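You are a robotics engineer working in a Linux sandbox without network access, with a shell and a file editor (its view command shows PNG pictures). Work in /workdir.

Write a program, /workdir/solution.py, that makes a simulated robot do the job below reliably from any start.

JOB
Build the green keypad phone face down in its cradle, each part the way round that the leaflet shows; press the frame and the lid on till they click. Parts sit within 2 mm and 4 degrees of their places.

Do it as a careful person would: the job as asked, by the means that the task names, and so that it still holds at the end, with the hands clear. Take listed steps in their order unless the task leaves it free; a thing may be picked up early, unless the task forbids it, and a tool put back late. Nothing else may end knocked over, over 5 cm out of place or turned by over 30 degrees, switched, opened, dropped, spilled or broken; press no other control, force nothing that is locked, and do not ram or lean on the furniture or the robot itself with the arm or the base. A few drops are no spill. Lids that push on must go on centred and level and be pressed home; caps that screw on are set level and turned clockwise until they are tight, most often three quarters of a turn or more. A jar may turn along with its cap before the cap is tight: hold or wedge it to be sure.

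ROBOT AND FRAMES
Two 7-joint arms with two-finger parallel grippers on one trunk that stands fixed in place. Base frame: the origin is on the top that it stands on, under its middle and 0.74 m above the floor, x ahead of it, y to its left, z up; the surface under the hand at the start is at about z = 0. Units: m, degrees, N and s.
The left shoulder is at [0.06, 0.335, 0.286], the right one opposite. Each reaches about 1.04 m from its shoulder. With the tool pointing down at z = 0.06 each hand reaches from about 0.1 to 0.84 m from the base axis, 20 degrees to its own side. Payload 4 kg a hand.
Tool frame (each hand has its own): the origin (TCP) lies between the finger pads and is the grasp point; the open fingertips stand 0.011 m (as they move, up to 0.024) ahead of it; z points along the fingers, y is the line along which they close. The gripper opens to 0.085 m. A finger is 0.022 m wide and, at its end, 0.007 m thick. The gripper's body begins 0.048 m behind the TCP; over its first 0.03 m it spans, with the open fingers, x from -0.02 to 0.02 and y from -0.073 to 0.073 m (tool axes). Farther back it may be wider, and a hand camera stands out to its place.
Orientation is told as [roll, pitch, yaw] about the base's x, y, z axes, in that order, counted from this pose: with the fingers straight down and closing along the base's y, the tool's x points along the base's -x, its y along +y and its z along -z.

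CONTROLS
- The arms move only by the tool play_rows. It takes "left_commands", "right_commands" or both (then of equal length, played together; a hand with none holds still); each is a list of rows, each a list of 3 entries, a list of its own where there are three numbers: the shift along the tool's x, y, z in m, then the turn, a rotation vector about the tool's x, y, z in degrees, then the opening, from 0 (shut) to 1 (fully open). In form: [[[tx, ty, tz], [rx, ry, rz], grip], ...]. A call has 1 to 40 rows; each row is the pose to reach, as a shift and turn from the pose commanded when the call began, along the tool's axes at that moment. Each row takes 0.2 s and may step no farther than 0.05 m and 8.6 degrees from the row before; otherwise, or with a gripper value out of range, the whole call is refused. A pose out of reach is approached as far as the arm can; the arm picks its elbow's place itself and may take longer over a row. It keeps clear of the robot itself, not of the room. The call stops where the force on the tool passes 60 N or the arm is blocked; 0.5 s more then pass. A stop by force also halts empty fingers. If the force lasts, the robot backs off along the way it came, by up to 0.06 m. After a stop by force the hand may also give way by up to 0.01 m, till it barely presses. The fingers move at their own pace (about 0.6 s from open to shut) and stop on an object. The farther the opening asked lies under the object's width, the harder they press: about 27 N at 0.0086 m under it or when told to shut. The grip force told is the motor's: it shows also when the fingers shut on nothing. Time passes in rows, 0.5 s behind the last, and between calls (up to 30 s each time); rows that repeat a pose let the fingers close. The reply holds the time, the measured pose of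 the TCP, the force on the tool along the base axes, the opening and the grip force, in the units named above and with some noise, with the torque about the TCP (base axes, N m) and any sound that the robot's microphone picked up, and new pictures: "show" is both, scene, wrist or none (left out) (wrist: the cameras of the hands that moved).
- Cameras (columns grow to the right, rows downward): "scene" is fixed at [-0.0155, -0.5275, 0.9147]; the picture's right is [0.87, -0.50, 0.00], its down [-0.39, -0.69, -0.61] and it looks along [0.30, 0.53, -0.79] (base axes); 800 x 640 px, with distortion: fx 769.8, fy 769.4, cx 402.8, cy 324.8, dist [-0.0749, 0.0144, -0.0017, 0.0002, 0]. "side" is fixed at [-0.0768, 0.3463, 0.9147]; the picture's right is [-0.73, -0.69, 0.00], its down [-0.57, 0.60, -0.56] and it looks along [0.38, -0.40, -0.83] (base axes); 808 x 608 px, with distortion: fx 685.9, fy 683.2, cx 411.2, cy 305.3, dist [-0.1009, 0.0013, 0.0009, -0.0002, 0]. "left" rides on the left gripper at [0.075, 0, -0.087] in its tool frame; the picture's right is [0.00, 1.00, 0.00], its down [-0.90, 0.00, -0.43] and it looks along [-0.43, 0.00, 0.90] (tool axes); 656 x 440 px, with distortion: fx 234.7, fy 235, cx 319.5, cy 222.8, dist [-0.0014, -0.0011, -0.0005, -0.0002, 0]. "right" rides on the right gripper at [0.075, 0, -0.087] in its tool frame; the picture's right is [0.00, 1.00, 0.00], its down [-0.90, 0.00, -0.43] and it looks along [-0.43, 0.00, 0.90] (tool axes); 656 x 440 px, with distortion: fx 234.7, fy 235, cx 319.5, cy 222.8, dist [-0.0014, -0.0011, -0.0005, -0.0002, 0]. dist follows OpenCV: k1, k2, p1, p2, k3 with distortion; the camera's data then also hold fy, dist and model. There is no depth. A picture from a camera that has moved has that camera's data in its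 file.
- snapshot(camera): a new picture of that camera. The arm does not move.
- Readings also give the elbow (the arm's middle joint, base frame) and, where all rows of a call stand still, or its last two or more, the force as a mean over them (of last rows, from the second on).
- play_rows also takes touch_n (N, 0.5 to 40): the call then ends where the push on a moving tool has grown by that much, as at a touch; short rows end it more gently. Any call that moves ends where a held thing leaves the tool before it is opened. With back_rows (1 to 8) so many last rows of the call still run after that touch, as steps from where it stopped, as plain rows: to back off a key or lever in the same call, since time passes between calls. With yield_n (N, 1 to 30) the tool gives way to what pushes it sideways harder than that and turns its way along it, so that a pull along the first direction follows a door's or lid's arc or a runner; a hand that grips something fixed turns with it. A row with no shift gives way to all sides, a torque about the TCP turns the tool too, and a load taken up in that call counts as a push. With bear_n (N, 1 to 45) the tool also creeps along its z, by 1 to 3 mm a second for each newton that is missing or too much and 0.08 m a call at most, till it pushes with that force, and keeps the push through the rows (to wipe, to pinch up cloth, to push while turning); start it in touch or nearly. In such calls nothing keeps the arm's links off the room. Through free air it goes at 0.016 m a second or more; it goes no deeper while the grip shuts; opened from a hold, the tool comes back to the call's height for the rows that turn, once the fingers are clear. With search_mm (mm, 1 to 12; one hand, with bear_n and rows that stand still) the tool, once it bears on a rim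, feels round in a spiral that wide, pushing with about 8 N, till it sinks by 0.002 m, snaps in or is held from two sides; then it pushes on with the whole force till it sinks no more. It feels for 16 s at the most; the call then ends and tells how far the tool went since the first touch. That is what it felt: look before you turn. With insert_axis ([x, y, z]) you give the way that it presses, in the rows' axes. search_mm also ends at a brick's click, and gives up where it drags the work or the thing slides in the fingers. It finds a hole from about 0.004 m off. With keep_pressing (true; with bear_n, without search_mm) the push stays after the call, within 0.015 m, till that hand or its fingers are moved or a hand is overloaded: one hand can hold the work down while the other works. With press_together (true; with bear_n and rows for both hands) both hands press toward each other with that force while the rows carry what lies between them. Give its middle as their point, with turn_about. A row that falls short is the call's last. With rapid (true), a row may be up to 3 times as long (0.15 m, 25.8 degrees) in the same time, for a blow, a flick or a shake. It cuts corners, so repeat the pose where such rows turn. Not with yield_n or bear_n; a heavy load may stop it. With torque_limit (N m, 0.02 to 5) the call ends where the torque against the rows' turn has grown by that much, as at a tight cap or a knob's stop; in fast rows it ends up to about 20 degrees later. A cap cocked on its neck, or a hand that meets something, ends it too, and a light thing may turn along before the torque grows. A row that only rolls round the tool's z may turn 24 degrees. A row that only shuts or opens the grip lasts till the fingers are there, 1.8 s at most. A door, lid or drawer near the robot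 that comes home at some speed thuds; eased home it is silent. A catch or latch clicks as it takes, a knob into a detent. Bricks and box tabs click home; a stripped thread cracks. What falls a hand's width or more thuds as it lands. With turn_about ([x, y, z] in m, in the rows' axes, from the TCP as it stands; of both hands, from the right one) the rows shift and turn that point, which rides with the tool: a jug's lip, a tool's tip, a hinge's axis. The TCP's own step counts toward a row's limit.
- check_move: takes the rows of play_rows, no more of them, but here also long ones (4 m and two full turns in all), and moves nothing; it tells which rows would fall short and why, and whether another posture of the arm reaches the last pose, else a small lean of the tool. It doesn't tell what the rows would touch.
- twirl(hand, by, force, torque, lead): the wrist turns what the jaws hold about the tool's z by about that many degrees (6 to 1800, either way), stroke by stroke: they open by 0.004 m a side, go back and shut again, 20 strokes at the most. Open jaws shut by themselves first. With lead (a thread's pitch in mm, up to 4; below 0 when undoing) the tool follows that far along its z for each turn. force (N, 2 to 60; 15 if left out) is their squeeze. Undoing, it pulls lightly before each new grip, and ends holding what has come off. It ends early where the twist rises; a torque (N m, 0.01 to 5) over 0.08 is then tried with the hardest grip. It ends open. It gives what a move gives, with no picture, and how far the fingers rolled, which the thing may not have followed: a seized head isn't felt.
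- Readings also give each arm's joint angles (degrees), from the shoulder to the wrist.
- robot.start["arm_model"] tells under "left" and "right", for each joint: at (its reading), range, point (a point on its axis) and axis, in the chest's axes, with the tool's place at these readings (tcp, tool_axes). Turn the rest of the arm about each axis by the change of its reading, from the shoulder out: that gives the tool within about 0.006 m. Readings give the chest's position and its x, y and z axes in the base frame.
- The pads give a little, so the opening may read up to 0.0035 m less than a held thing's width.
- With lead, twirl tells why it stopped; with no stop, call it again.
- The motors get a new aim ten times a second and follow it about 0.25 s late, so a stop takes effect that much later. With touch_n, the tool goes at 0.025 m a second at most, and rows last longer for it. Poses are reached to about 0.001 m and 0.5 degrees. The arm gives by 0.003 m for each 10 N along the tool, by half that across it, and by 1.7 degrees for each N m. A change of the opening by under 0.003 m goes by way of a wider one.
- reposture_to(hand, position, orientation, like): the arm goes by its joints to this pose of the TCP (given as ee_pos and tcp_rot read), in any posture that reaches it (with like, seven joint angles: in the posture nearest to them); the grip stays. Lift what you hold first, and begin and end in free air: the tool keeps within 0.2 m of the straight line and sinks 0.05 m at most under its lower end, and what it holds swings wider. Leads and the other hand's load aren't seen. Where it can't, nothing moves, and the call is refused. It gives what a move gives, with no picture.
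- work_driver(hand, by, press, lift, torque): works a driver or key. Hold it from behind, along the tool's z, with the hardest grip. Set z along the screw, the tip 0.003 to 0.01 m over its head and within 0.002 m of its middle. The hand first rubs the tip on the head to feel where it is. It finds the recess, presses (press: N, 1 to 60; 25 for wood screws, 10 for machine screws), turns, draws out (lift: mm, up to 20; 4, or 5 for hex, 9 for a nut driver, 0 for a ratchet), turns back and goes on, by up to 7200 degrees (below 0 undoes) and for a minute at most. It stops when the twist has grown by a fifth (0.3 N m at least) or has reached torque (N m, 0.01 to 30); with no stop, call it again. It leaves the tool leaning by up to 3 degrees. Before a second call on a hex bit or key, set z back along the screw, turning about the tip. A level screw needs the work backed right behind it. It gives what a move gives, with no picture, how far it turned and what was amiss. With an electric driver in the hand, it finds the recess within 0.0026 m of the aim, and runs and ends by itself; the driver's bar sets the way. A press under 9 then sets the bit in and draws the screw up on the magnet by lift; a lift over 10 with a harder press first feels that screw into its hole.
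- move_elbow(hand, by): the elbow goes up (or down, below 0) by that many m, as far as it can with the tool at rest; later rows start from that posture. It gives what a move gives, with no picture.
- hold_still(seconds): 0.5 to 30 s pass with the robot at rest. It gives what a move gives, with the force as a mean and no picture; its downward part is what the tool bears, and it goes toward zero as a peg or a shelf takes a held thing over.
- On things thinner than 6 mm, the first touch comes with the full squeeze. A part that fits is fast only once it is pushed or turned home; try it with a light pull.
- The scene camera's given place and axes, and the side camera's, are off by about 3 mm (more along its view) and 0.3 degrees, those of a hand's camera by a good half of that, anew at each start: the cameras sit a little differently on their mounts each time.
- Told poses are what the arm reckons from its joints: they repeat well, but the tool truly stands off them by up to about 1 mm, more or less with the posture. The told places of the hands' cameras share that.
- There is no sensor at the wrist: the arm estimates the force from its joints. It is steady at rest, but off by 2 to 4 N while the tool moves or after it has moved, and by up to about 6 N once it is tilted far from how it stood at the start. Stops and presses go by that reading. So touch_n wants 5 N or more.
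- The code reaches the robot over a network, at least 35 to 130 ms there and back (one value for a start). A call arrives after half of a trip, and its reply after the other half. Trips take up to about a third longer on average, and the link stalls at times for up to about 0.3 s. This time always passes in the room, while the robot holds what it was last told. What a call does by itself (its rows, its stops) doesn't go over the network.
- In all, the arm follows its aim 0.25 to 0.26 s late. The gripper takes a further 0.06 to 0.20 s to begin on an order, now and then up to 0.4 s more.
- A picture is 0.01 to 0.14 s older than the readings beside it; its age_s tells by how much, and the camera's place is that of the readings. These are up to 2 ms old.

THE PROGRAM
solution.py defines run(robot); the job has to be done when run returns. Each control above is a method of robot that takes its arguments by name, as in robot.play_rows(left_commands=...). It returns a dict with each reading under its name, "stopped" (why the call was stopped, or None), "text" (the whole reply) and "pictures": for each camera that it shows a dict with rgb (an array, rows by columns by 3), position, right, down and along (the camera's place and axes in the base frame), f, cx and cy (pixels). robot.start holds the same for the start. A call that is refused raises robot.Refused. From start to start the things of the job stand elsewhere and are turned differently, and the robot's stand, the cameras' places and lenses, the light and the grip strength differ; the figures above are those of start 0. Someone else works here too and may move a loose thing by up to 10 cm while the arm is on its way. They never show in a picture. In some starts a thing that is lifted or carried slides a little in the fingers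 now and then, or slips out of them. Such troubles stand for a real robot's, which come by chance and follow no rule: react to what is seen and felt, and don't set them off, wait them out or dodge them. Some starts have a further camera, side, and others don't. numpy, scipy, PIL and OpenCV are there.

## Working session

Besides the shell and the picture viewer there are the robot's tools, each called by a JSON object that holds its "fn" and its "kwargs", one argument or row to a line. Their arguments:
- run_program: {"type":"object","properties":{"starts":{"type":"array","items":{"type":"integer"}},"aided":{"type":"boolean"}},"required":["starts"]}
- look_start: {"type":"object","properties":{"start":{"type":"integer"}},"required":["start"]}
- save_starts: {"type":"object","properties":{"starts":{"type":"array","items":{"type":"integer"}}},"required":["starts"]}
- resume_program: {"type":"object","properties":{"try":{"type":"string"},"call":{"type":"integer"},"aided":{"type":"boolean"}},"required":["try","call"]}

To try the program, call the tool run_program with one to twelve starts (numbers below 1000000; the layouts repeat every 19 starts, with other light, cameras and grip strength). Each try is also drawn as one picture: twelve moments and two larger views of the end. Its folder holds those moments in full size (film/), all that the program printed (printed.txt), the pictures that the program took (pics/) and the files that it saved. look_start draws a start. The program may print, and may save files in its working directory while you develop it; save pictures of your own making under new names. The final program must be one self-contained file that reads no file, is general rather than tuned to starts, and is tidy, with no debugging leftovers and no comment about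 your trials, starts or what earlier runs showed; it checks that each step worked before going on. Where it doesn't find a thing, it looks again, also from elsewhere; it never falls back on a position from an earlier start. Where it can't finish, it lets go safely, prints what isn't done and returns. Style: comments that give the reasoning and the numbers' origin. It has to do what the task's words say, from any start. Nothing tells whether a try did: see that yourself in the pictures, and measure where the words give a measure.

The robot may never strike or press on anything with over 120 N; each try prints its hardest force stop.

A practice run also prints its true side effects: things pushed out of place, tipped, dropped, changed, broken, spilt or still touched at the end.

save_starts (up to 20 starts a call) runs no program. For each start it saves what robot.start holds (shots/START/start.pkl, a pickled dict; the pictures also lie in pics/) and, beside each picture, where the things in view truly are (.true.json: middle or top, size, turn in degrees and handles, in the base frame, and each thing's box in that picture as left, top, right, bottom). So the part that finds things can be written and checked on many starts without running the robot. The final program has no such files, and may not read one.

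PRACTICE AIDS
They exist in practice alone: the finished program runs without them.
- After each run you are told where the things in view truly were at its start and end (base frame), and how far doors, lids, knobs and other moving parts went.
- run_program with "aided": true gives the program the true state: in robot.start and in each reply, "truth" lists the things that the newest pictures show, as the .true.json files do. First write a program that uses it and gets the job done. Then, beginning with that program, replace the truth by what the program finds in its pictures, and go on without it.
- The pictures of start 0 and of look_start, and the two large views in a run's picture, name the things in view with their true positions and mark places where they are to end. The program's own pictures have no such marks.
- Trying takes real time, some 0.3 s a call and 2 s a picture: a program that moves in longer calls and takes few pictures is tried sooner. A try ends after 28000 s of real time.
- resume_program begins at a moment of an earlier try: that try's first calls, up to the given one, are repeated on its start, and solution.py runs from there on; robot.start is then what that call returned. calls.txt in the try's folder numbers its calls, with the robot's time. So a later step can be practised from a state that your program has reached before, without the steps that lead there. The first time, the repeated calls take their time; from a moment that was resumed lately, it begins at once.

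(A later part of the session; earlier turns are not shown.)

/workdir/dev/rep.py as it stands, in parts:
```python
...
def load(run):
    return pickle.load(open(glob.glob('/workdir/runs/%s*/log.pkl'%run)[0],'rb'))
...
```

{"fn": "run_program", "kwargs": {
  "starts": [606,607,608,609,610,611]
}}

```text
start 606: the program ran to its end; ended at 775 s after 671 calls; force stops 0; side effects: none; picture: runs/044_start606/film.png
truly, at the start (base frame, m): front shell middle [0.303, 0.298, 0.019], turned -97.0 degrees; rubber keypad middle [0.179, 0.313, 0.017], turned -97.0 degrees; small display middle [0.168, 0.22, 0.017], turned -97.0 degrees; earpiece middle [0.162, -0.056, 0.017], turned -102.0 degrees; logic board middle [0.292, 0.205, 0.017], turned -97.0 degrees; round loudspeaker middle [0.206, -0.066, 0.018], turned -102.0 degrees; square camera middle [0.194, -0.121, 0.018], turned -102.0 degrees; vibration motor middle [0.15, -0.111, 0.018], turned -102.0 degrees; slim battery middle [0.195, 0.0, 0.018], turned -102.0 degrees; middle frame middle [0.289, -0.062, 0.014], turned -21.0 degrees; battery lid middle [0.278, -0.295, 0.004], turned 97.0 degrees; keypad phone leaflet middle [0.594, 0.16, 0.133], turned -84.0 degrees; rear parts board middle [0.261, -0.074, 0.008], turned -102.0 degrees; front parts board middle [0.253, 0.257, 0.008], turned -97.0 degrees; red scrap tray middle [0.31, 0.545, 0.011], turned -90.0 degrees
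truly, at the end (base frame, m): front shell middle [0.35, 0.08, 0.016], turned -90.0 degrees; rubber keypad middle [0.32, 0.08, 0.015], turned -90.0 degrees; small display middle [0.372, 0.08, 0.015], turned -90.0 degrees; earpiece middle [0.405, 0.08, 0.015], turned -91.0 degrees; logic board middle [0.35, 0.079, 0.019], turned -90.0 degrees; round loudspeaker middle [0.376, 0.087, 0.026], turned -103.0 degrees; square camera middle [0.401, 0.079, 0.027], turned -90.0 degrees; vibration motor middle [0.376, 0.064, 0.026], turned -90.0 degrees; slim battery middle [0.328, 0.079, 0.027], turned -90.0 degrees; middle frame middle [0.35, 0.08, 0.022], turned -90.0 degrees; battery lid middle [0.35, 0.08, 0.028], turned -90.0 degrees; black rubber pad middle [0.14, -0.615, 0.018], turned -90.0 degrees; rear parts board middle [0.261, -0.074, 0.008], turned -102.0 degrees; pink phone body middle [0.24, -0.615, 0.019], turned -90.0 degrees; front parts board middle [0.253, 0.257, 0.008], turned -97.0 degrees; phone parts board middle [0.24, -0.615, 0.008], turned -90.0 degrees
Trying again: the part has slipped out of the fingers.
Trying again: the part has slipped out of the fingers.
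The phone is built; the frame and the lid have clicked.

start 607: the program ran to its end; ended at 724 s after 680 calls; force stops 0; side effects: none; picture: runs/044_start607/film.png
truly, at the start (base frame, m): front shell middle [0.268, 0.155, 0.019], turned -115.0 degrees; rubber keypad middle [0.154, 0.207, 0.017], turned -115.0 degrees; small display middle [0.115, 0.121, 0.017], turned -115.0 degrees; earpiece middle [0.215, -0.212, 0.017], turned -98.0 degrees; logic board middle [0.229, 0.07, 0.017], turned -115.0 degrees; round loudspeaker middle [0.26, -0.218, 0.018], turned -98.0 degrees; square camera middle [0.252, -0.274, 0.018], turned -98.0 degrees; vibration motor middle [0.208, -0.268, 0.018], turned -98.0 degrees; slim battery middle [0.243, -0.153, 0.018], turned -98.0 degrees; middle frame middle [0.091, -0.125, 0.006], turned -174.0 degrees; battery lid middle [0.372, -0.312, 0.012], turned 132.0 degrees; keypad phone leaflet middle [0.567, -0.053, 0.133], turned -91.0 degrees; rear parts board middle [0.315, -0.221, 0.008], turned -98.0 degrees
truly, at the end (base frame, m): front shell middle [0.3, -0.07, 0.016], turned -90.0 degrees; rubber keypad middle [0.271, -0.07, 0.015], turned -90.0 degrees; small display middle [0.322, -0.07, 0.015], turned -90.0 degrees; earpiece middle [0.355, -0.07, 0.015], turned -91.0 degrees; logic board middle [0.3, -0.07, 0.019], turned -90.0 degrees; round loudspeaker middle [0.326, -0.062, 0.026], turned -97.0 degrees; square camera middle [0.35, -0.07, 0.027], turned -91.0 degrees; vibration motor middle [0.327, -0.084, 0.026], turned -90.0 degrees; slim battery middle [0.278, -0.07, 0.027], turned -90.0 degrees; middle frame middle [0.3, -0.07, 0.022], turned -90.0 degrees; battery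 lid middle [0.3, -0.07, 0.028], turned -90.0 degrees; rear parts board middle [0.315, -0.221, 0.008], turned -98.0 degrees; keypad phone leaflet middle [0.567, -0.053, 0.133], turned -91.0 degrees; front parts board middle [0.207, 0.131, 0.008], turned -115.0 degrees; orange phone cover middle [0.3, 0.55, 0.031], turned -90.0 degrees; red scrap tray middle [0.26, 0.395, 0.011], turned -90.0 degrees
Trying again: the part has slipped out of the fingers.
Trying again: the part has slipped out of the fingers.
The phone is built; the frame and the lid have clicked.

start 608: the program ran to its end; ended at 609 s after 596 calls; force stops 0; side effects: none; picture: runs/044_start608/film.png
truly, at the start (base frame, m): front shell middle [0.342, 0.24, 0.019], turned -83.0 degrees; rubber keypad middle [0.218, 0.224, 0.017], turned -83.0 degrees; small display middle [0.23, 0.13, 0.017], turned -83.0 degrees; earpiece middle [0.262, -0.206, 0.017], turned -93.0 degrees; logic board middle [0.354, 0.146, 0.017], turned -83.0 degrees; round loudspeaker middle [0.307, -0.208, 0.018], turned -93.0 degrees; square camera middle [0.303, -0.264, 0.018], turned -93.0 degrees; vibration motor middle [0.259, -0.262, 0.018], turned -93.0 degrees; slim battery middle [0.286, -0.145, 0.018], turned -93.0 degrees; middle frame middle [0.179, -0.001, 0.006], turned -51.0 degrees; battery lid middle [0.428, -0.349, 0.009], turned -139.0 degrees; keypad phone leaflet middle [0.611, 0.026, 0.133], turned -90.0 degrees; rear parts board middle [0.362, -0.208, 0.008], turned -93.0 degrees; front parts board middle [0.303, 0.187, 0.008], turned -83.0 degrees
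truly, at the end (base frame, m): front shell middle [0.35, -0.02, 0.016], turned -90.0 degrees; rubber keypad middle [0.32, -0.02, 0.015], turned -90.0 degrees; small display middle [0.372, -0.02, 0.015], turned -90.0 degrees; logic board middle [0.35, -0.02, 0.019], turned -90.0 degrees; round loudspeaker middle [0.376, -0.012, 0.026], turned -93.0 degrees; square camera middle [0.4, -0.02, 0.027], turned -90.0 degrees; vibration motor middle [0.377, -0.036, 0.026], turned -90.0 degrees; slim battery middle [0.329, -0.02, 0.027], turned -90.0 degrees; middle frame middle [0.35, -0.02, 0.022], turned -90.0 degrees; battery lid middle [0.35, -0.02, 0.028], turned -90.0 degrees; rear parts board middle [0.362, -0.208, 0.008], turned -93.0 degrees; camera rest middle [0.3, 0.74, 0.008], turned -90.0 degrees; front parts board middle [0.303, 0.187, 0.008], turned -83.0 degrees; orange phone cover middle [0.35, 0.6, 0.031], turned -90.0 degrees; keypad phone leaflet middle [0.611, 0.026, 0.133], turned -90.0 degrees; red scrap tray middle [0.31, 0.445, 0.011], turned -90.0 degrees
The phone is built; the frame and the lid have clicked.

start 609: the program ran to its end; ended at 648 s after 596 calls; force stops 0; side effects: none; picture: runs/044_start609/film.png
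truly, at the start (base frame, m): front shell middle [0.314, 0.35, 0.019], turned -86.0 degrees; rubber keypad middle [0.189, 0.341, 0.017], turned -86.0 degrees; small display middle [0.196, 0.247, 0.017], turned -86.0 degrees; earpiece middle [0.263, -0.125, 0.017], turned -86.0 degrees; logic board middle [0.321, 0.256, 0.017], turned -86.0 degrees; round loudspeaker middle [0.308, -0.122, 0.018], turned -86.0 degrees; square camera middle [0.311, -0.178, 0.018], turned -86.0 degrees; vibration motor middle [0.267, -0.181, 0.018], turned -86.0 degrees; slim battery middle [0.278, -0.062, 0.018], turned -86.0 degrees; middle frame middle [0.413, -0.021, 0.014], turned 82.0 degrees; battery lid middle [0.115, -0.149, 0.004], turned 45.0 degrees; keypad phone leaflet middle [0.614, 0.046, 0.133], turned -88.0 degrees; rear parts board middle [0.362, -0.114, 0.008], turned -86.0 degrees; front parts board middle [0.273, 0.3, 0.008], turned -86.0 degrees; red scrap tray middle [0.31, 0.545, 0.011], turned -90.0 degrees; camera leaflet middle [0.609, 0.7, 0.133], turned -90.0 degrees
truly, at the end (base frame, m): front shell middle [0.35, 0.08, 0.016], turned -90.0 degrees; rubber keypad middle [0.32, 0.08, 0.015], turned -90.0 degrees; small display middle [0.372, 0.08, 0.015], turned -90.0 degrees; earpiece middle [0.405, 0.08, 0.015], turned -91.0 degrees; logic board middle [0.35, 0.08, 0.019], turned -90.0 degrees; round loudspeaker middle [0.376, 0.088, 0.026], turned -85.0 degrees; square camera middle [0.4, 0.08, 0.027], turned -91.0 degrees; vibration motor middle [0.376, 0.065, 0.026], turned -90.0 degrees; slim battery middle [0.328, 0.08, 0.027], turned -91.0 degrees; middle frame middle [0.35, 0.08, 0.022], turned -90.0 degrees; battery lid middle [0.35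, 0.08, 0.028], turned -90.0 degrees; black rubber pad middle [0.14, -0.615, 0.018], turned -90.0 degrees; pink phone body middle [0.24, -0.615, 0.019], turned -90.0 degrees; phone parts board middle [0.24, -0.615, 0.008], turned -90.0 degrees; rear parts board middle [0.362, -0.114, 0.008], turned -86.0 degrees; front parts board middle [0.273, 0.3, 0.008], turned -86.0 degrees
The phone is built; the frame and the lid have clicked.

start 610: the program ran to its end; ended at 647 s after 596 calls; force stops 0; side effects: none; picture: runs/044_start610/film.png
truly, at the start (base frame, m): front shell middle [0.328, 0.336, 0.019], turned -69.0 degrees; rubber keypad middle [0.212, 0.291, 0.017], turned -69.0 degrees; small display middle [0.246, 0.204, 0.017], turned -69.0 degrees; earpiece middle [0.235, -0.17, 0.017], turned -71.0 degrees; logic board middle [0.362, 0.249, 0.017], turned -69.0 degrees; round loudspeaker middle [0.277, -0.156, 0.018], turned -71.0 degrees; square camera middle [0.295, -0.209, 0.018], turned -71.0 degrees; vibration motor middle [0.253, -0.223, 0.018], turned -71.0 degrees; slim battery middle [0.234, -0.105, 0.018], turned -71.0 degrees; middle frame middle [0.173, 0.051, 0.006], turned -94.0 degrees; battery lid middle [0.294, -0.302, 0.009], turned 164.0 degrees; keypad phone leaflet middle [0.618, 0.204, 0.133], turned -91.0 degrees; rear parts board middle [0.328, -0.134, 0.008], turned -71.0 degrees; front parts board middle [0.303, 0.276, 0.008], turned -69.0 degrees
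truly, at the end (base frame, m): front shell middle [0.35, 0.08, 0.016], turned -90.0 degrees; rubber keypad middle [0.321, 0.08, 0.015], turned -90.0 degrees; small display middle [0.372, 0.08, 0.015], turned -90.0 degrees; earpiece middle [0.405, 0.08, 0.015], turned -90.0 degrees; logic board middle [0.35, 0.079, 0.019], turned -90.0 degrees; round loudspeaker middle [0.376, 0.087, 0.026], turned -71.0 degrees; square camera middle [0.401, 0.079, 0.027], turned -90.0 degrees; vibration motor middle [0.377, 0.064, 0.026], turned -90.0 degrees; slim battery middle [0.329, 0.08, 0.027], turned -90.0 degrees; middle frame middle [0.35, 0.08, 0.022], turned -90.0 degrees; battery lid middle [0.35, 0.08, 0.028], turned -90.0 degrees; black rubber pad middle [0.14, -0.615, 0.018], turned -90.0 degrees; pink phone body middle [0.24, -0.615, 0.019], turned -90.0 degrees; phone parts board middle [0.24, -0.615, 0.008], turned -90.0 degrees; front parts board middle [0.303, 0.276, 0.008], turned -69.0 degrees; rear parts board middle [0.328, -0.134, 0.008], turned -71.0 degrees
The phone is built; the frame and the lid have clicked.

start 611: the program ran to its end; ended at 626 s after 604 calls; force stops 0; side effects: none; picture: runs/044_start611/film.png
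truly, at the start (base frame, m): front shell middle [0.331, 0.298, 0.019], turned -80.0 degrees; rubber keypad middle [0.208, 0.276, 0.017], turned -80.0 degrees; small display middle [0.224, 0.184, 0.017], turned -80.0 degrees; earpiece middle [0.225, -0.113, 0.017], turned -94.0 degrees; logic board middle [0.347, 0.205, 0.017], turned -80.0 degrees; round loudspeaker middle [0.27, -0.116, 0.018], turned -94.0 degrees; square camera middle [0.266, -0.172, 0.018], turned -94.0 degrees; vibration motor middle [0.222, -0.169, 0.018], turned -94.0 degrees; slim battery middle [0.249, -0.053, 0.018], turned -94.0 degrees; middle frame middle [0.407, -0.06, 0.014], turned -64.0 degrees; battery lid middle [0.355, -0.217, 0.012], turned 56.0 degrees; rear parts board middle [0.325, -0.116, 0.008], turned -94.0 degrees; keypad phone leaflet middle [0.617, 0.096, 0.133], turned -87.0 degrees; front parts board middle [0.295, 0.244, 0.008], turned -80.0 degrees; red scrap tray middle [0.31, 0.545, 0.011], turned -90.0 degrees; camera leaflet middle [0.609, 0.7, 0.133], turned -90.0 degrees
truly, at the end (base frame, m): front shell middle [0.35, 0.08, 0.016], turned -90.0 degrees; rubber keypad middle [0.321, 0.08, 0.015], turned -90.0 degrees; small display middle [0.372, 0.079, 0.015], turned -90.0 degrees; earpiece middle [0.405, 0.079, 0.015], turned -90.0 degrees; logic board middle [0.351, 0.079, 0.019], turned -90.0 degrees; round loudspeaker middle [0.376, 0.088, 0.026], turned -93.0 degrees; square camera middle [0.4, 0.08, 0.027], turned -90.0 degrees; vibration motor middle [0.376, 0.065, 0.026], turned -90.0 degrees; slim battery middle [0.328, 0.08, 0.027], turned -90.0 degrees; middle frame middle [0.35, 0.08, 0.022], turned -90.0 degrees; battery lid middle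 [0.35, 0.08, 0.028], turned -90.0 degrees; black rubber pad middle [0.14, -0.615, 0.018], turned -90.0 degrees; front parts board middle [0.295, 0.244, 0.008], turned -80.0 degrees; pink phone body middle [0.24, -0.615, 0.019], turned -90.0 degrees; phone parts board middle [0.24, -0.615, 0.008], turned -90.0 degrees; rear parts board middle [0.325, -0.116, 0.008], turned -94.0 degrees
The phone is built; the frame and the lid have clicked.
```

```bash
cd /workdir && ls runs/044_start608 runs/044_start608/film && ls runs/044_start608/pics | wc -l && ls runs/044_start608/pics | head -80 && cat runs/044_start608/printed.txt
```

```text
runs/044_start608:
calls.txt
film
film.png
pics
printed.txt
solution.py

runs/044_start608/film:
00_0s.png
01_28s.png
02_71s.png
03_93s.png
04_117s.png
05_146s.png
06_204s.png
07_252s.png
08_314s.png
09_389s.png
10_534s.png
11_609s.png
246
000_left.json
000_left.png
000_right.json
000_right.png
000_scene.json
000_scene.png
000_side.json
000_side.png
008_right.json
008_right.png
012_right.json
012_right.png
015_right.json
015_right.png
018_right.json
018_right.png
028_left.json
028_left.png
031_left.json
031_left.png
034_left.json
034_left.png
038_left.json
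038_left.png
041_left.json
041_left.png
046_left.json
046_left.png
056_left.json
056_left.png
059_left.json
059_left.png
062_left.json
062_left.png
071_left.json
071_left.png
073_left.json
073_left.png
083_left.json
083_left.png
085_left.json
085_left.png
090_left.json
090_left.png
093_left.json
093_left.png
100_left.json
100_left.png
110_left.json
110_left.png
115_left.json
115_left.png
117_left.json
117_left.png
129_left.json
129_left.png
131_left.json
131_left.png
142_left.json
142_left.png
144_left.json
144_left.png
153_left.json
153_left.png
155_left.json
155_left.png
161_left.json
161_left.png
164_left.json
164_left.png
168_left.json
168_left.png
181_left.json
181_left.png
184_left.json
184_left.png
187_left.json
187_left.png
201_left.json
201_left.png
The phone is built; the frame and the lid have clicked.
```

View /workdir/runs/044_start608/film.png

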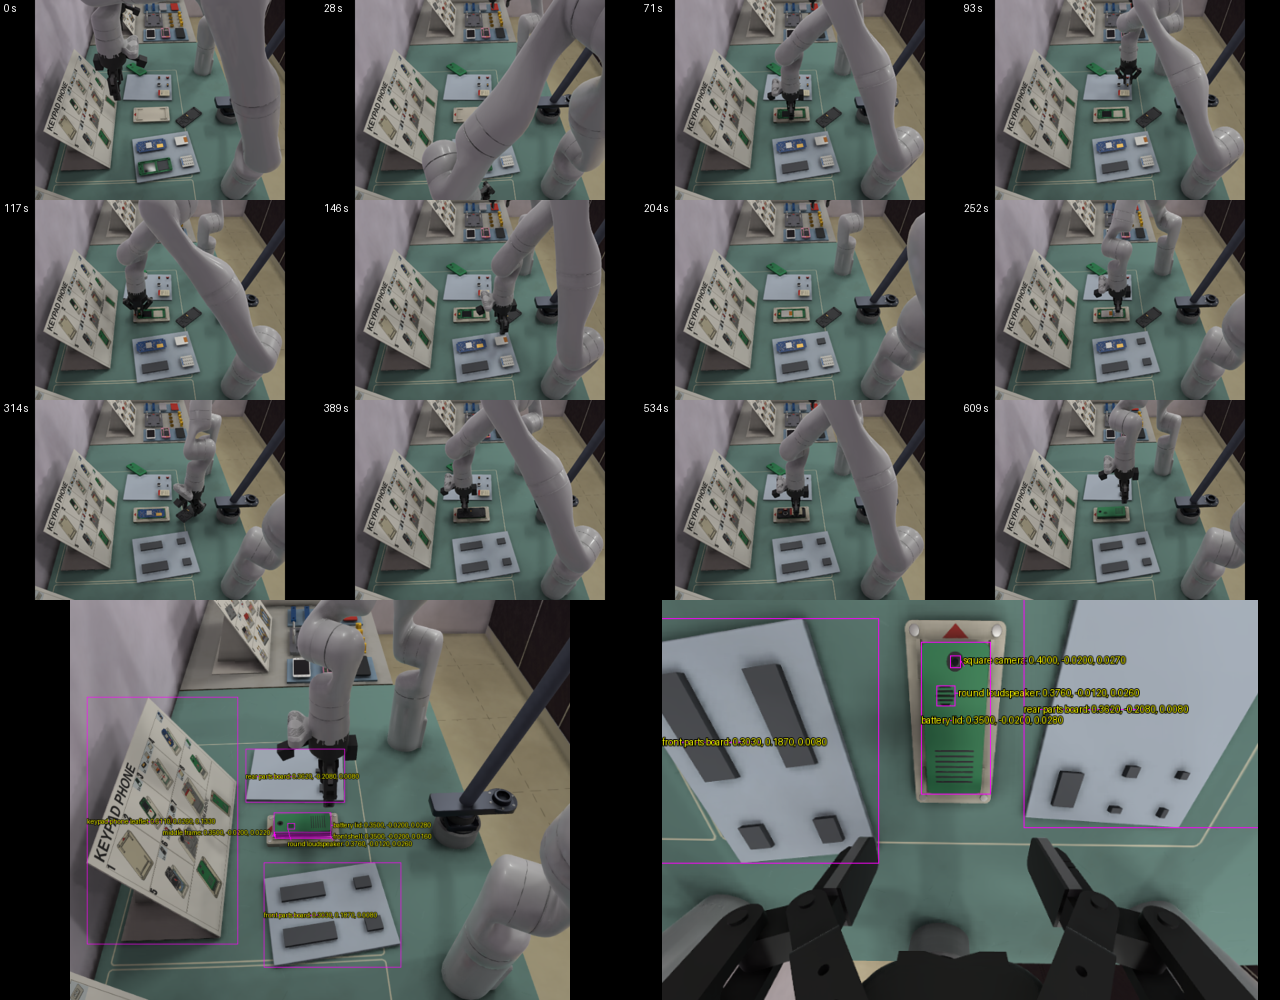

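```bash
cd /workdir && ls runs/044_start608/pics/*.png | xargs -n1 basename | tr '\n' ' ' && python - <<'E'
import json,glob,numpy as np,cv2
fs=sorted(glob.glob('runs/044_start608/pics/*_left.json')+glob.glob('runs/044_start608/pics/*_right.json'))
print(json.load(open(fs[3])))
E
```

```text
000_left.png 000_right.png 000_scene.png 000_side.png 008_right.png 012_right.png 015_right.png 018_right.png 028_left.png 031_left.png 034_left.png 038_left.png 041_left.png 046_left.png 056_left.png 059_left.png 062_left.png 071_left.png 073_left.png 083_left.png 085_left.png 090_left.png 093_left.png 100_left.png 110_left.png 115_left.png 117_left.png 129_left.png 131_left.png 142_left.png 144_left.png 153_left.png 155_left.png 161_left.png 164_left.png 168_left.png 181_left.png 184_left.png 187_left.png 201_left.png 203_left.png 212_left.png 214_left.png 228_right.png 231_right.png 235_right.png 248_right.png 251_right.png 254_right.png 264_right.png 266_right.png 275_right.png 277_right.png 280_right.png 283_right.png 289_right.png 297_right.png 300_right.png 302_right.png 310_right.png 312_right.png 320_right.png 322_right.png 326_right.png 329_right.png 333_right.png 342_right.png 346_right.png 348_right.png 357_right.png 359_right.png 371_right.png 373_right.png 387_left.png 390_left.png 395_left.png 405_left.png 408_left.png 411_left.png 421_left.png 424_left.png 432_left.png 434_left.png 439_left.png 442_left.png 447_left.png 455_left.png 459_left.png 462_left.png 474_left.png 477_left.png 485_left.png 487_left.png 493_left.png 496_left.png 500_left.png 510_left.png 513_left.png 516_left.png 526_left.png 528_left.png 536_left.png 538_left.png 541_left.png 545_left.png 549_left.png 558_left.png 561_left.png 563_left.png 575_left.png 577_left.png 585_left.png 587_left.png 596_right.png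 600_right.png 604_right.png 612_right.png 615_right.png 617_right.png 628_right.png 630_right.png 641_right.png 643_right.png {'position': [0.3542, -0.2753, 0.2118], 'right': [0.9851, -0.0008, -0.1721], 'down': [0.0741, -0.9005, 0.4285], 'along': [-0.1553, -0.4349, -0.887], 'f': 234.7, 'cx': 319.5, 'cy': 222.8, 'fy': 235.0, 'dist': [-0.0014, -0.0011, -0.0005, -0.0002, 0], 'model': 'radial', 'age_s': 0.074}
```

```bash
cd /workdir && python - <<'E'
import json,glob,numpy as np,cv2
def ortho(n,z=0.015,c=(0.35,-0.02),W=0.075,H=0.04,s=5000):
    j=json.load(open(f'runs/044_start608/pics/{n}.json')); im=cv2.imread(f'runs/044_start608/pics/{n}.png')
    xs=np.arange(-W,W,1/s)+c[0]; ys=c[1]-np.arange(-H,H,1/s)
    X,Y=np.meshgrid(xs,ys); P=np.stack([X,Y,np.full_like(X,z)],-1)-j['position']
    d=P@j['along']; u=j['cx']+j['f']*(P@j['right'])/d; v=j['cy']+j['fy']*(P@j['down'])/d
    o=cv2.remap(im,u.astype('f4'),v.astype('f4'),cv2.INTER_CUBIC)
    cv2.drawMarker(o,(int((W+0.055)*s),int(H*s)),(255,0,255),cv2.MARKER_CROSS,12,1)
    cv2.putText(o,n,(5,20),0,0.6,(0,255,255),2)
    return o
ns=['115_left','117_left','161_left','212_left','214_left','248_right']
o=[ortho(n) for n in ns]
cv2.imwrite('out/e608.png',np.vstack([np.hstack(o[i:i+2]) for i in (0,2,4)]))
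E
```

```text
(no output)
```

View /workdir/out/e608.png

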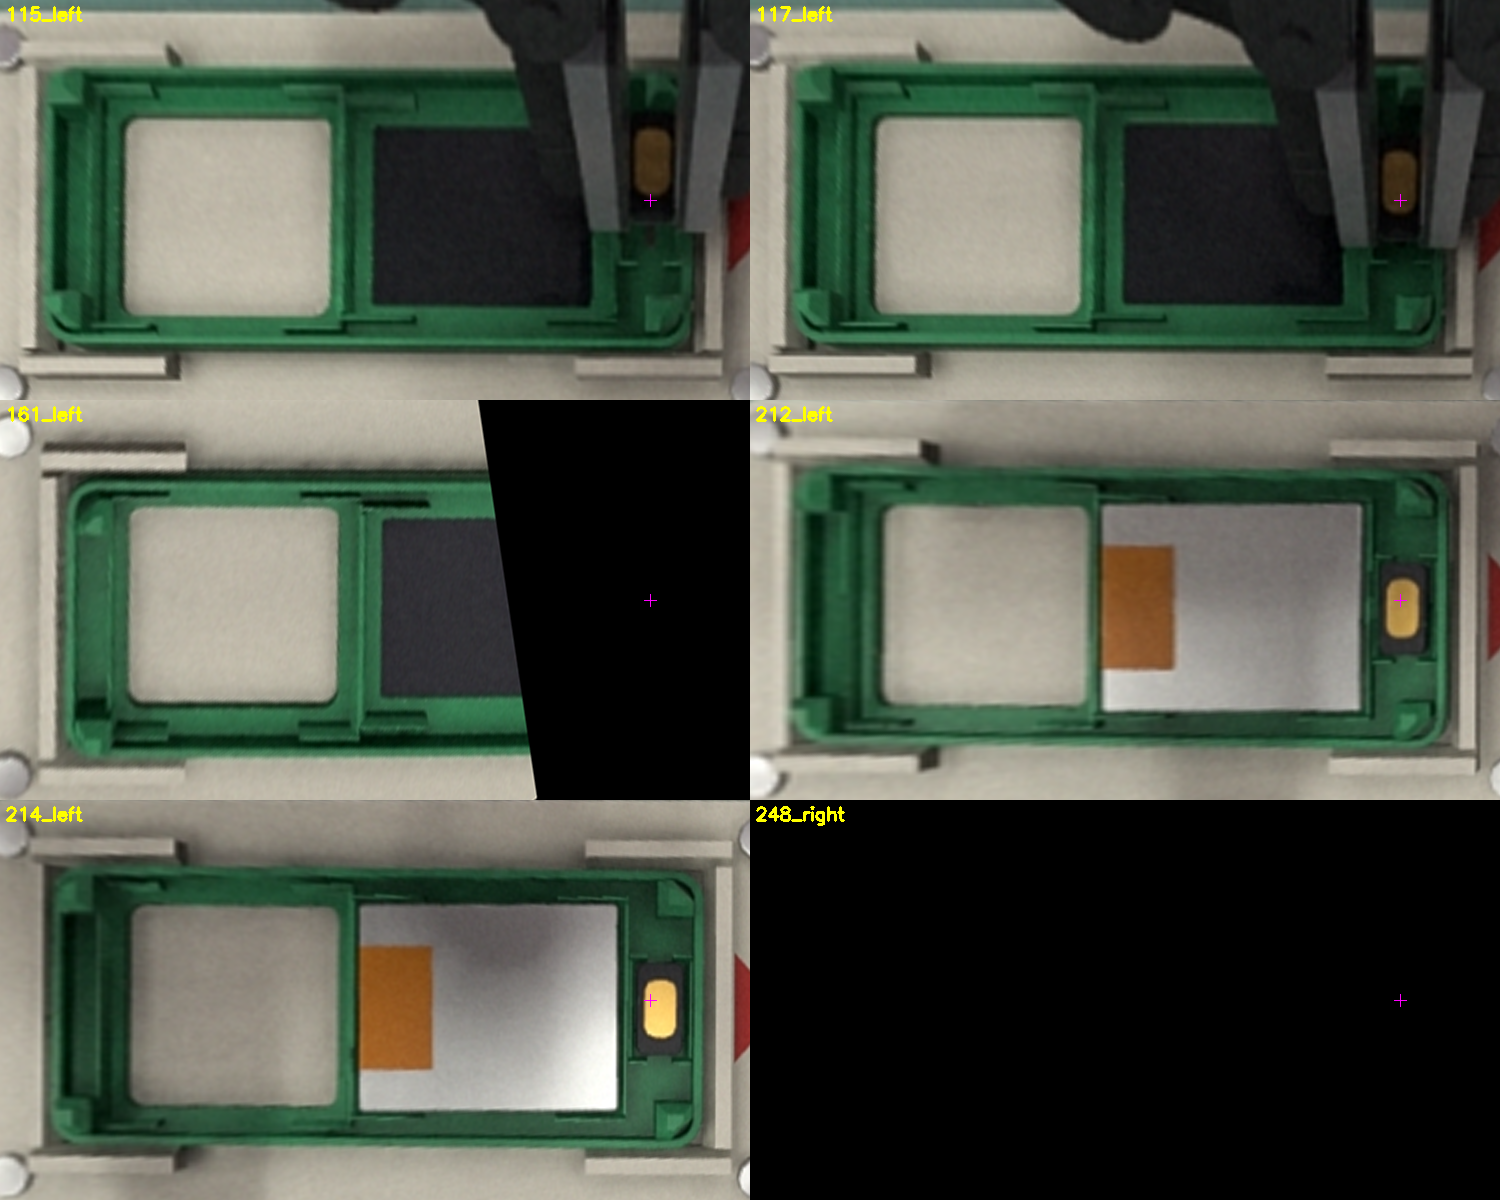

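```bash
cd /workdir && python - <<'E'
import json,glob,numpy as np,cv2
def ortho(n,z=0.015,c=(0.35,-0.02),W=0.075,H=0.04,s=5000):
    j=json.load(open(f'runs/044_start608/pics/{n}.json')); im=cv2.imread(f'runs/044_start608/pics/{n}.png')
    xs=np.arange(-W,W,1/s)+c[0]; ys=c[1]-np.arange(-H,H,1/s)
    X,Y=np.meshgrid(xs,ys); P=np.stack([X,Y,np.full_like(X,z)],-1)-j['position']
    d=P@j['along']; u=j['cx']+j['f']*(P@j['right'])/d; v=j['cy']+j['fy']*(P@j['down'])/d
    o=cv2.remap(im,u.astype('f4'),v.astype('f4'),cv2.INTER_CUBIC)
    cv2.putText(o,n,(5,20),0,0.6,(0,255,255),2)
    return o
ns=[('275_right',.015),('277_right',.015),('320_right',.02),('371_right',.022),('536_left',.027),('585_left',.027)]
o=[ortho(n,z) for n,z in ns]
cv2.imwrite('out/e608.png',np.vstack([np.hstack(o[i:i+2]) for i in (0,2,4)]))
E
ls out | head -100
```

```text
a.png
b.png
c.png
e608.png
m1.png
m2.png
mounts.pkl
res.pkl
```

View /workdir/out/e608.png

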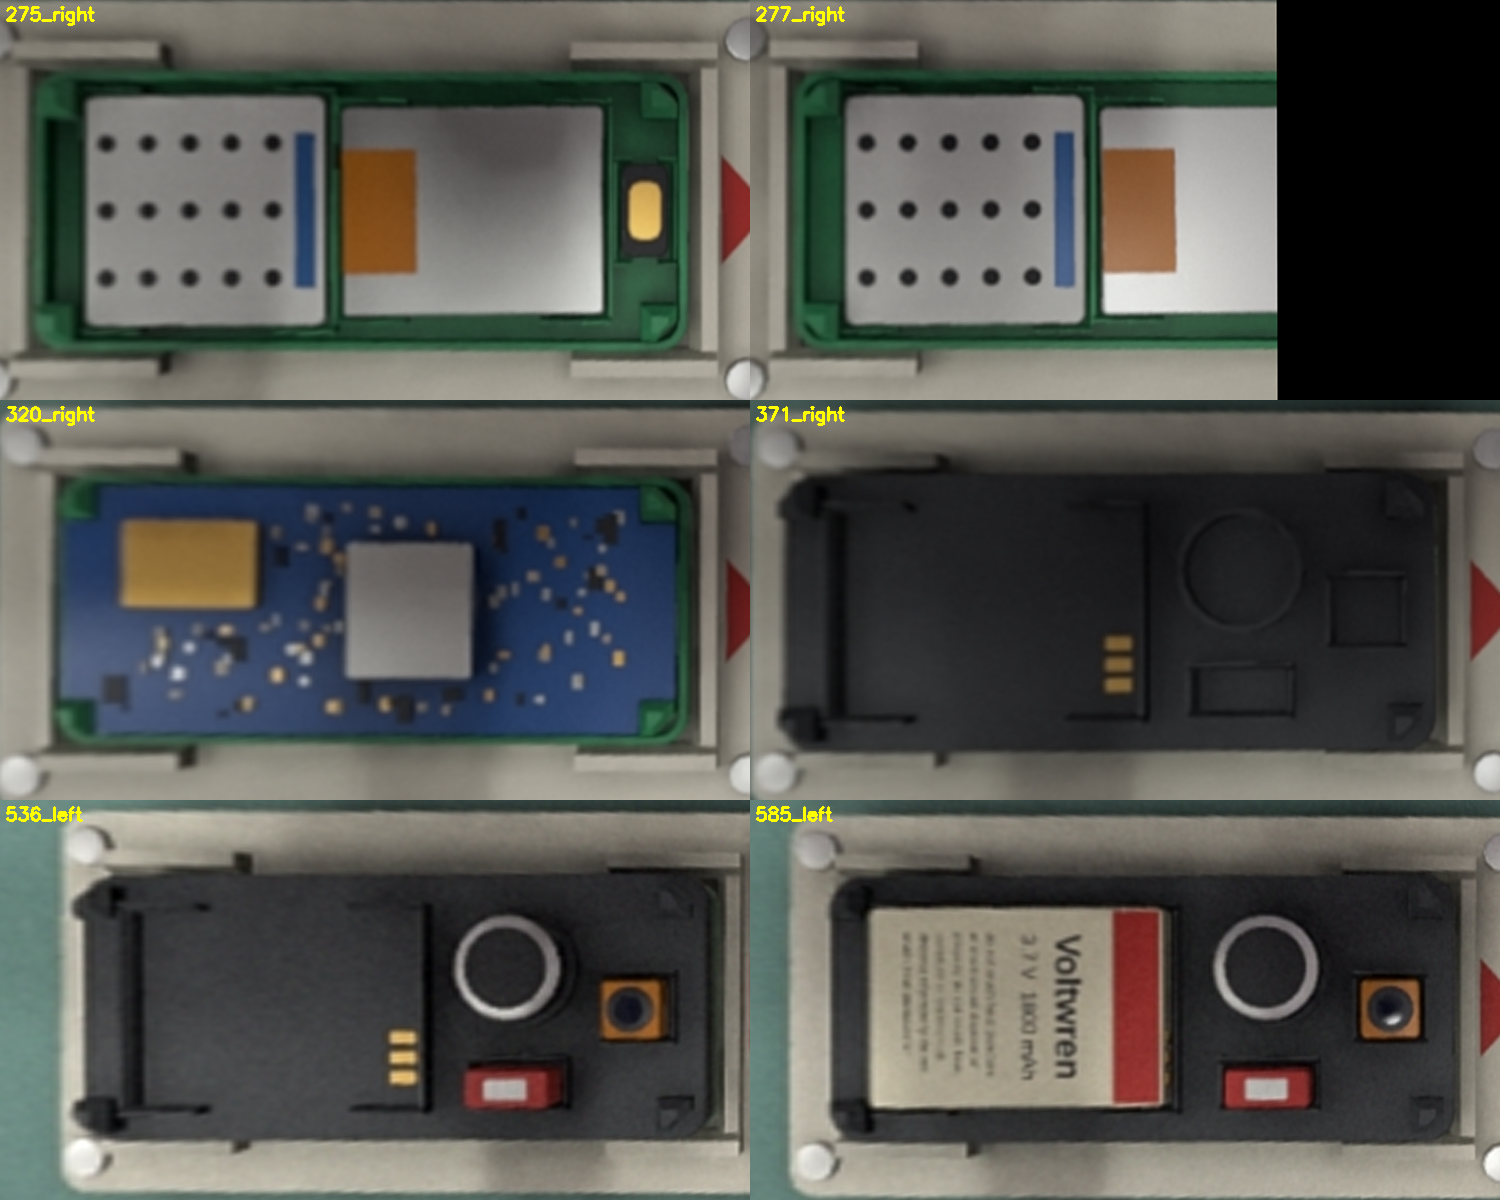

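```bash
cd /workdir && cat src/10_head.py src/20_models.py
```

```text
"""Build the green keypad phone face down in its cradle, in the order and the way round that its leaflet shows.

The hand cameras first survey the table. Each part is then measured from close by, taken by the arm that reaches it
best, measured again in the fingers together with its seat, set down, and checked by sight and by touch; the frame and
the lid are pressed till they click. A part that has been moved or has slipped is looked for anew.

Lengths are in mm and angles in degrees, except in the robot's own calls and readings. A pose is a 4 x 4 matrix, in
the base frame unless another is named.
"""
import collections
import copy
import itertools

import cv2
import numpy as np
from scipy.spatial.transform import Rotation


# ------------------------------------------------------------------ poses

def shift(x=0.0, y=0.0, z=0.0):
    pose = np.eye(4)
    pose[:3, 3] = x, y, z
    return pose


def turn(x=0.0, y=0.0, z=0.0):
    """The pose that turns by this rotation vector."""
    pose = np.eye(4)
    pose[:3, :3] = Rotation.from_rotvec([x, y, z], degrees=True).as_matrix()
    return pose


def rotvec(pose):
    return Rotation.from_matrix(pose[:3, :3]).as_rotvec(degrees=True)


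def apply(pose, points):
    return np.asarray(points, float) @ pose[:3, :3].T + pose[:3, 3]


def between(a, b):
    """Pose b as seen from pose a."""
    return np.linalg.inv(a) @ b


def heading(pose):
    """Direction of a pose's x axis in the table plane (its y axis is read: that stays level when a tool leans)."""
    return np.degrees(np.arctan2(-pose[0, 1], pose[1, 1]))


def wrap(angle, period=360.0):
    return (angle + period / 2) % period - period / 2


def norm(vector):
    return float(np.linalg.norm(vector))


class Trouble(Exception):
    """A step did not work out; the text says what was seen or felt."""


class OutOfReach(Trouble):
    """The arm did not get to a pose."""


# ------------------------------------------------------------------ what the things look like

# A paint is a box in the colour space of View: lightness, red over green, blue over yellow.
# The boxes hold what the hand cameras show of each surface in light and shade, once the mat is balanced.
PAINTS = {
    "black": ((3.0, 4.35), (-0.10, 0.08), (-0.05, 0.20)),
    "glass": ((3.0, 4.60), (-0.30, 0.04), (-0.05, 0.20)),   # black that mirrors, amid green
    "dark": ((3.0, 4.50), (-0.04, 0.16), (-0.25, 0.12)),    # a narrow black into which gold or copper bleeds
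    "jet": ((3.0, 4.05), (-0.04, 0.16), (-0.25, 0.12)),     # darker than anything else is in the hand's shadow
    "slate": ((3.9, 4.65), (-0.04, 0.04), (-0.02, 0.07)),
    "cream": ((4.9, 5.62), (0.00, 0.07), (-0.18, -0.07)),
    "white": ((4.8, 5.62), (-0.01, 0.06), (-0.07, 0.00)),
    "green": ((3.6, 5.00), (-0.80, -0.42), (-0.08, 0.03)),
    "blue": ((4.2, 5.00), (-0.48, -0.12), (0.20, 0.75)),
    "gold": ((4.5, 5.55), (0.08, 0.27), (-0.75, -0.28)),
    "orange": ((4.2, 5.20), (0.27, 0.58), (-1.30, -0.55)),
    "copper": ((4.2, 5.05), (0.18, 0.42), (-0.80, -0.25)),
    "red": ((4.1, 5.00), (0.42, 1.10), (-0.60, -0.15)),
    "pale": ((4.8, 5.62), (-0.01, 0.25), (-0.15, 0.02)),   # a small bright patch into which red bleeds
    "paper": ((4.3, 5.62), (-0.01, 0.07), (-0.14, -0.02)),
    "board": ((4.6, 5.50), (-0.085, -0.025), (0.05, 0.15)),
    "mat": ((4.4, 5.30), (-0.27, -0.17), (0.01, 0.09)),
}

SLACK = np.array([0.2, 0.06, 0.06])   # in each channel, a difference that is just clear to see

# A face is a prism over an outline (anticlockwise), from one height to another; a print has no thickness.
Face = collections.namedtuple("Face", "outline low top paint")
# Samples of edges: foot and top of the wall, the directions outward and along, the paints on both sides, and
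# whether the edge belongs to a narrow stripe, which a rough pose would mistake for its neighbour.
Edges = collections.namedtuple("Edges", "low top normal tangent inside outside narrow")


def alike(paint, other):
    return all(a[0] < b[1] and b[0] < a[1] for a, b in zip(PAINTS[paint], PAINTS[other]))


def box(u0, u1, v0, v1, corner=0.0):
    centres = [(u1 - corner, v1 - corner), (u0 + corner, v1 - corner), (u0 + corner, v0 + corner),
               (u1 - corner, v0 + corner)]
    angles = np.radians(np.linspace(0, 90, 7 if corner else 1))
    return np.vstack([np.add(centre, corner * np.c_[np.cos(angles + k * np.pi / 2), np.sin(angles + k * np.pi / 2)])
                      for k, centre in enumerate(centres)])


def disc(u, v, radius):
    angles = np.linspace(0, 2 * np.pi, 48, endpoint=False)
    return np.c_[u + radius * np.cos(angles), v + radius * np.sin(angles)]


def along(outline, spacing):
    """Evenly spaced points on an outline with their outward normals."""
    legs = np.roll(outline, -1, axis=0) - outline
    lengths = np.linalg.norm(legs, axis=1)
    ends = np.cumsum(lengths)
    count = max(8, int(ends[-1] / spacing))
    runs = (np.arange(count) + 0.5) / count * ends[-1]
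    index = np.searchsorted(ends, runs)
    direction = legs[index] / lengths[index, None]
    points = outline[index] + direction * (runs - ends[index] + lengths[index])[:, None]
    return points, direction[:, ::-1] * (1, -1)


class Model:
    """A thing as its body and the faces on it, in its own frame: u toward the phone's top end, v across, z up
    from its underside. From these come probes (spots of known paint) and edge samples."""

    def __init__(self, name, faces, height=None):
        self.name, self.faces = name, faces
        self.body = faces[0]
        self.length, self.width = np.ptp(self.body.outline, axis=0)
        self.height = height or max(face.top for face in faces)
        self.small = self.length < 30
        self.rim = np.pad(along(self.body.outline, 3)[0], ((0, 0), (0, 1)))   # points round its underside
        self.sample_edges()
        self.place_probes()

    def uppermost(self, point, below):
        """The number of the last face before this one that covers the point, or -1."""
        covering = [index for index, face in enumerate(self.faces[:below])
                    if cv2.pointPolygonTest(face.outline.astype(np.float32), tuple(map(float, point)), False) > 0]
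        return covering[-1] if covering else -1

    def sample_edges(self):
        samples = []
        for index, face in enumerate(self.faces):
            narrow = not self.small and np.ptp(face.outline, axis=0).min() < 3
            for point, normal in zip(*along(face.outline, 0.7 if self.small else 1.5)):
                if self.uppermost(point - 0.5 * normal, len(self.faces)) == index:
                    under = self.uppermost(point + 0.7 * normal, index)
                    samples.append(((*point, face.low), (*point, face.top), (*normal, 0), (-normal[1], normal[0], 0),
                                    face.paint or "", under >= 0 and self.faces[under].paint or "", narrow))
        self.edges = Edges(*map(np.array, zip(*samples)))

    def place_probes(self):
        """Groups of spots: one for each paint, and a ring round the body where its paint must not be.

        Colours bleed by about two pixels, so the spots keep 3 mm from borders where there is room for that."""
        cell = 0.25
        origin = self.body.outline.min(axis=0) - 1
        paints = np.zeros((np.ptp(self.body.outline, axis=0)[::-1] / cell + 9).astype(int), np.uint8)
        names = [None] + list(dict.fromkeys(face.paint for face in self.faces if face.paint))
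        for face in self.faces:
            cv2.fillPoly(paints, [np.round((face.outline - origin) / cell).astype(np.int32)], names.index(face.paint))
        points, normals = along(self.body.outline, (self.length + self.width) / 12)
        around = "jet" if self.body.paint == "dark" else self.body.paint
        self.probes = [(around, False, points + (2.5 if self.small else 3.5) * normals)]
        for number, paint in enumerate(names[1:], 1):
            depth = cv2.distanceTransform((paints == number).astype(np.uint8), cv2.DIST_L2, 5) * cell
            spots = np.argwhere(depth >= min(3.0, 0.7 * depth.max()))[:, ::-1] * cell + origin
            chosen = [spots[0]]
            gaps = np.full(len(spots), np.inf)
            for _ in range(10 if self.small or number > 1 else 28):   # each as far as can be from those before
                gaps = np.minimum(gaps, np.linalg.norm(spots - chosen[-1], axis=1))
                chosen.append(spots[gaps.argmax()])
            self.probes.append((paint, True, np.array(chosen)))


def printed(outline, height, paint):
    return Face(outline, height, height, paint)


def block(name, length, width, height, paint):
    return Model(name, [Face(box(-length / 2, length / 2, -width / 2, width / 2), 0, height, paint)])


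# All sizes were measured in close pictures from the hand cameras.
PHONE = box(-63, 63, -27, 27, 7)
CRADLE = Model("cradle", [
    Face(box(-82.15, 82.15, -41.9, 41.9, 7), -12, 0, "cream"),
    printed(np.array([[80, 0], [70, 10], [70, -10]], float), 0.3, "red")])
SHELL = Model("front shell", [
    Face(PHONE, 0, 3.4, "green"),
    printed(box(-0.3, 43.5, -17.9, 17.9, 1), 1.5, "glass"),
    printed(box(-49.9, -8.8, -19.8, 19.8, 3), 1.5, None)], height=8.4)
EARPIECE = Model("earpiece", [
    Face(box(-9, 9, -4.5, 4.5, 2), 0, 2.8, "dark"),
    printed(box(-5.5, 5.5, -3.05, 3.05, 2.5), 3.2, "gold")])
DISPLAY = Model("display", [
    Face(box(-25, 25, -19.9, 19.9), 0, 3, "white"),
    printed(box(-24.8, -10.8, -12, 12), 3.4, "orange")])
KEYPAD = Model("keypad", [
    Face(box(-23, 23, -22, 22, 2.5), 0, 3, "white"),
    printed(box(17.3, 21.2, -15, 15), 3.3, "blue")]
    + [printed(disc(u, v, 1.5), 3.2, None) for u in (-19, -11, -3, 5, 13) for v in (-13, 0, 13)])
LOGIC_BOARD = Model("logic board", [
    Face(np.array([(60.3, 17.5), (53.3, 17.5), (53.3, 24.45), (-53.3, 24.45), (-53.3, 17.5), (-60.3, 17.5),
                   (-60.3, -17.5), (-53.3, -17.5), (-53.3, -24.45), (53.3, -24.45), (53.3, -17.5), (60.3, -17.5)]),
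         0, 1.7, "blue"),
    printed(box(-47.5, -21.6, 0.5, 17.3, 1), 2.8, "gold"),
    printed(box(-1.8, 22.1, -12.9, 12.9, 1), 5, "white")])
FRAME = Model("middle frame", [Face(PHONE, 0, 7, "slate")]
              + [printed(box(-0.6, 4.5, v - 1.25, v + 1.25), 7.3, "gold") for v in (-6, -10, -14)], height=12)
MOTOR = Model("vibration motor", [
    Face(box(-8, 8, -3.5, 3.5, 1), 0, 5.7, "red"),
    printed(box(-4.1, 4.1, -2.05, 2.05), 6, "pale")])
CAMERA = Model("square camera", [
    Face(box(-5.5, 5.5, -5.5, 5.5, 1), 0, 4.8, "copper"),
    printed(disc(0, 0, 4.35), 6, "dark")])
LOUDSPEAKER = Model("loudspeaker", [
    Face(disc(0, 0, 10), 0, 5.7, "white"),
    printed(disc(0, 0, 7.85), 6, "black")])
BATTERY = Model("battery", [
    Face(box(-28, 28, -19, 19, 1.5), 0, 6, "cream"),
    printed(box(19, 27.8, -18.8, 18.8), 6, "red")])
LID = Model("lid", [Face(PHONE, 0, 9, "green"), printed(disc(50.2, 0, 6.65), 9.2, "glass")]
            + [printed(box(u - 0.9, u + 0.9, -18, 18), 9, None) for u in range(-50, -15, 5)])
```

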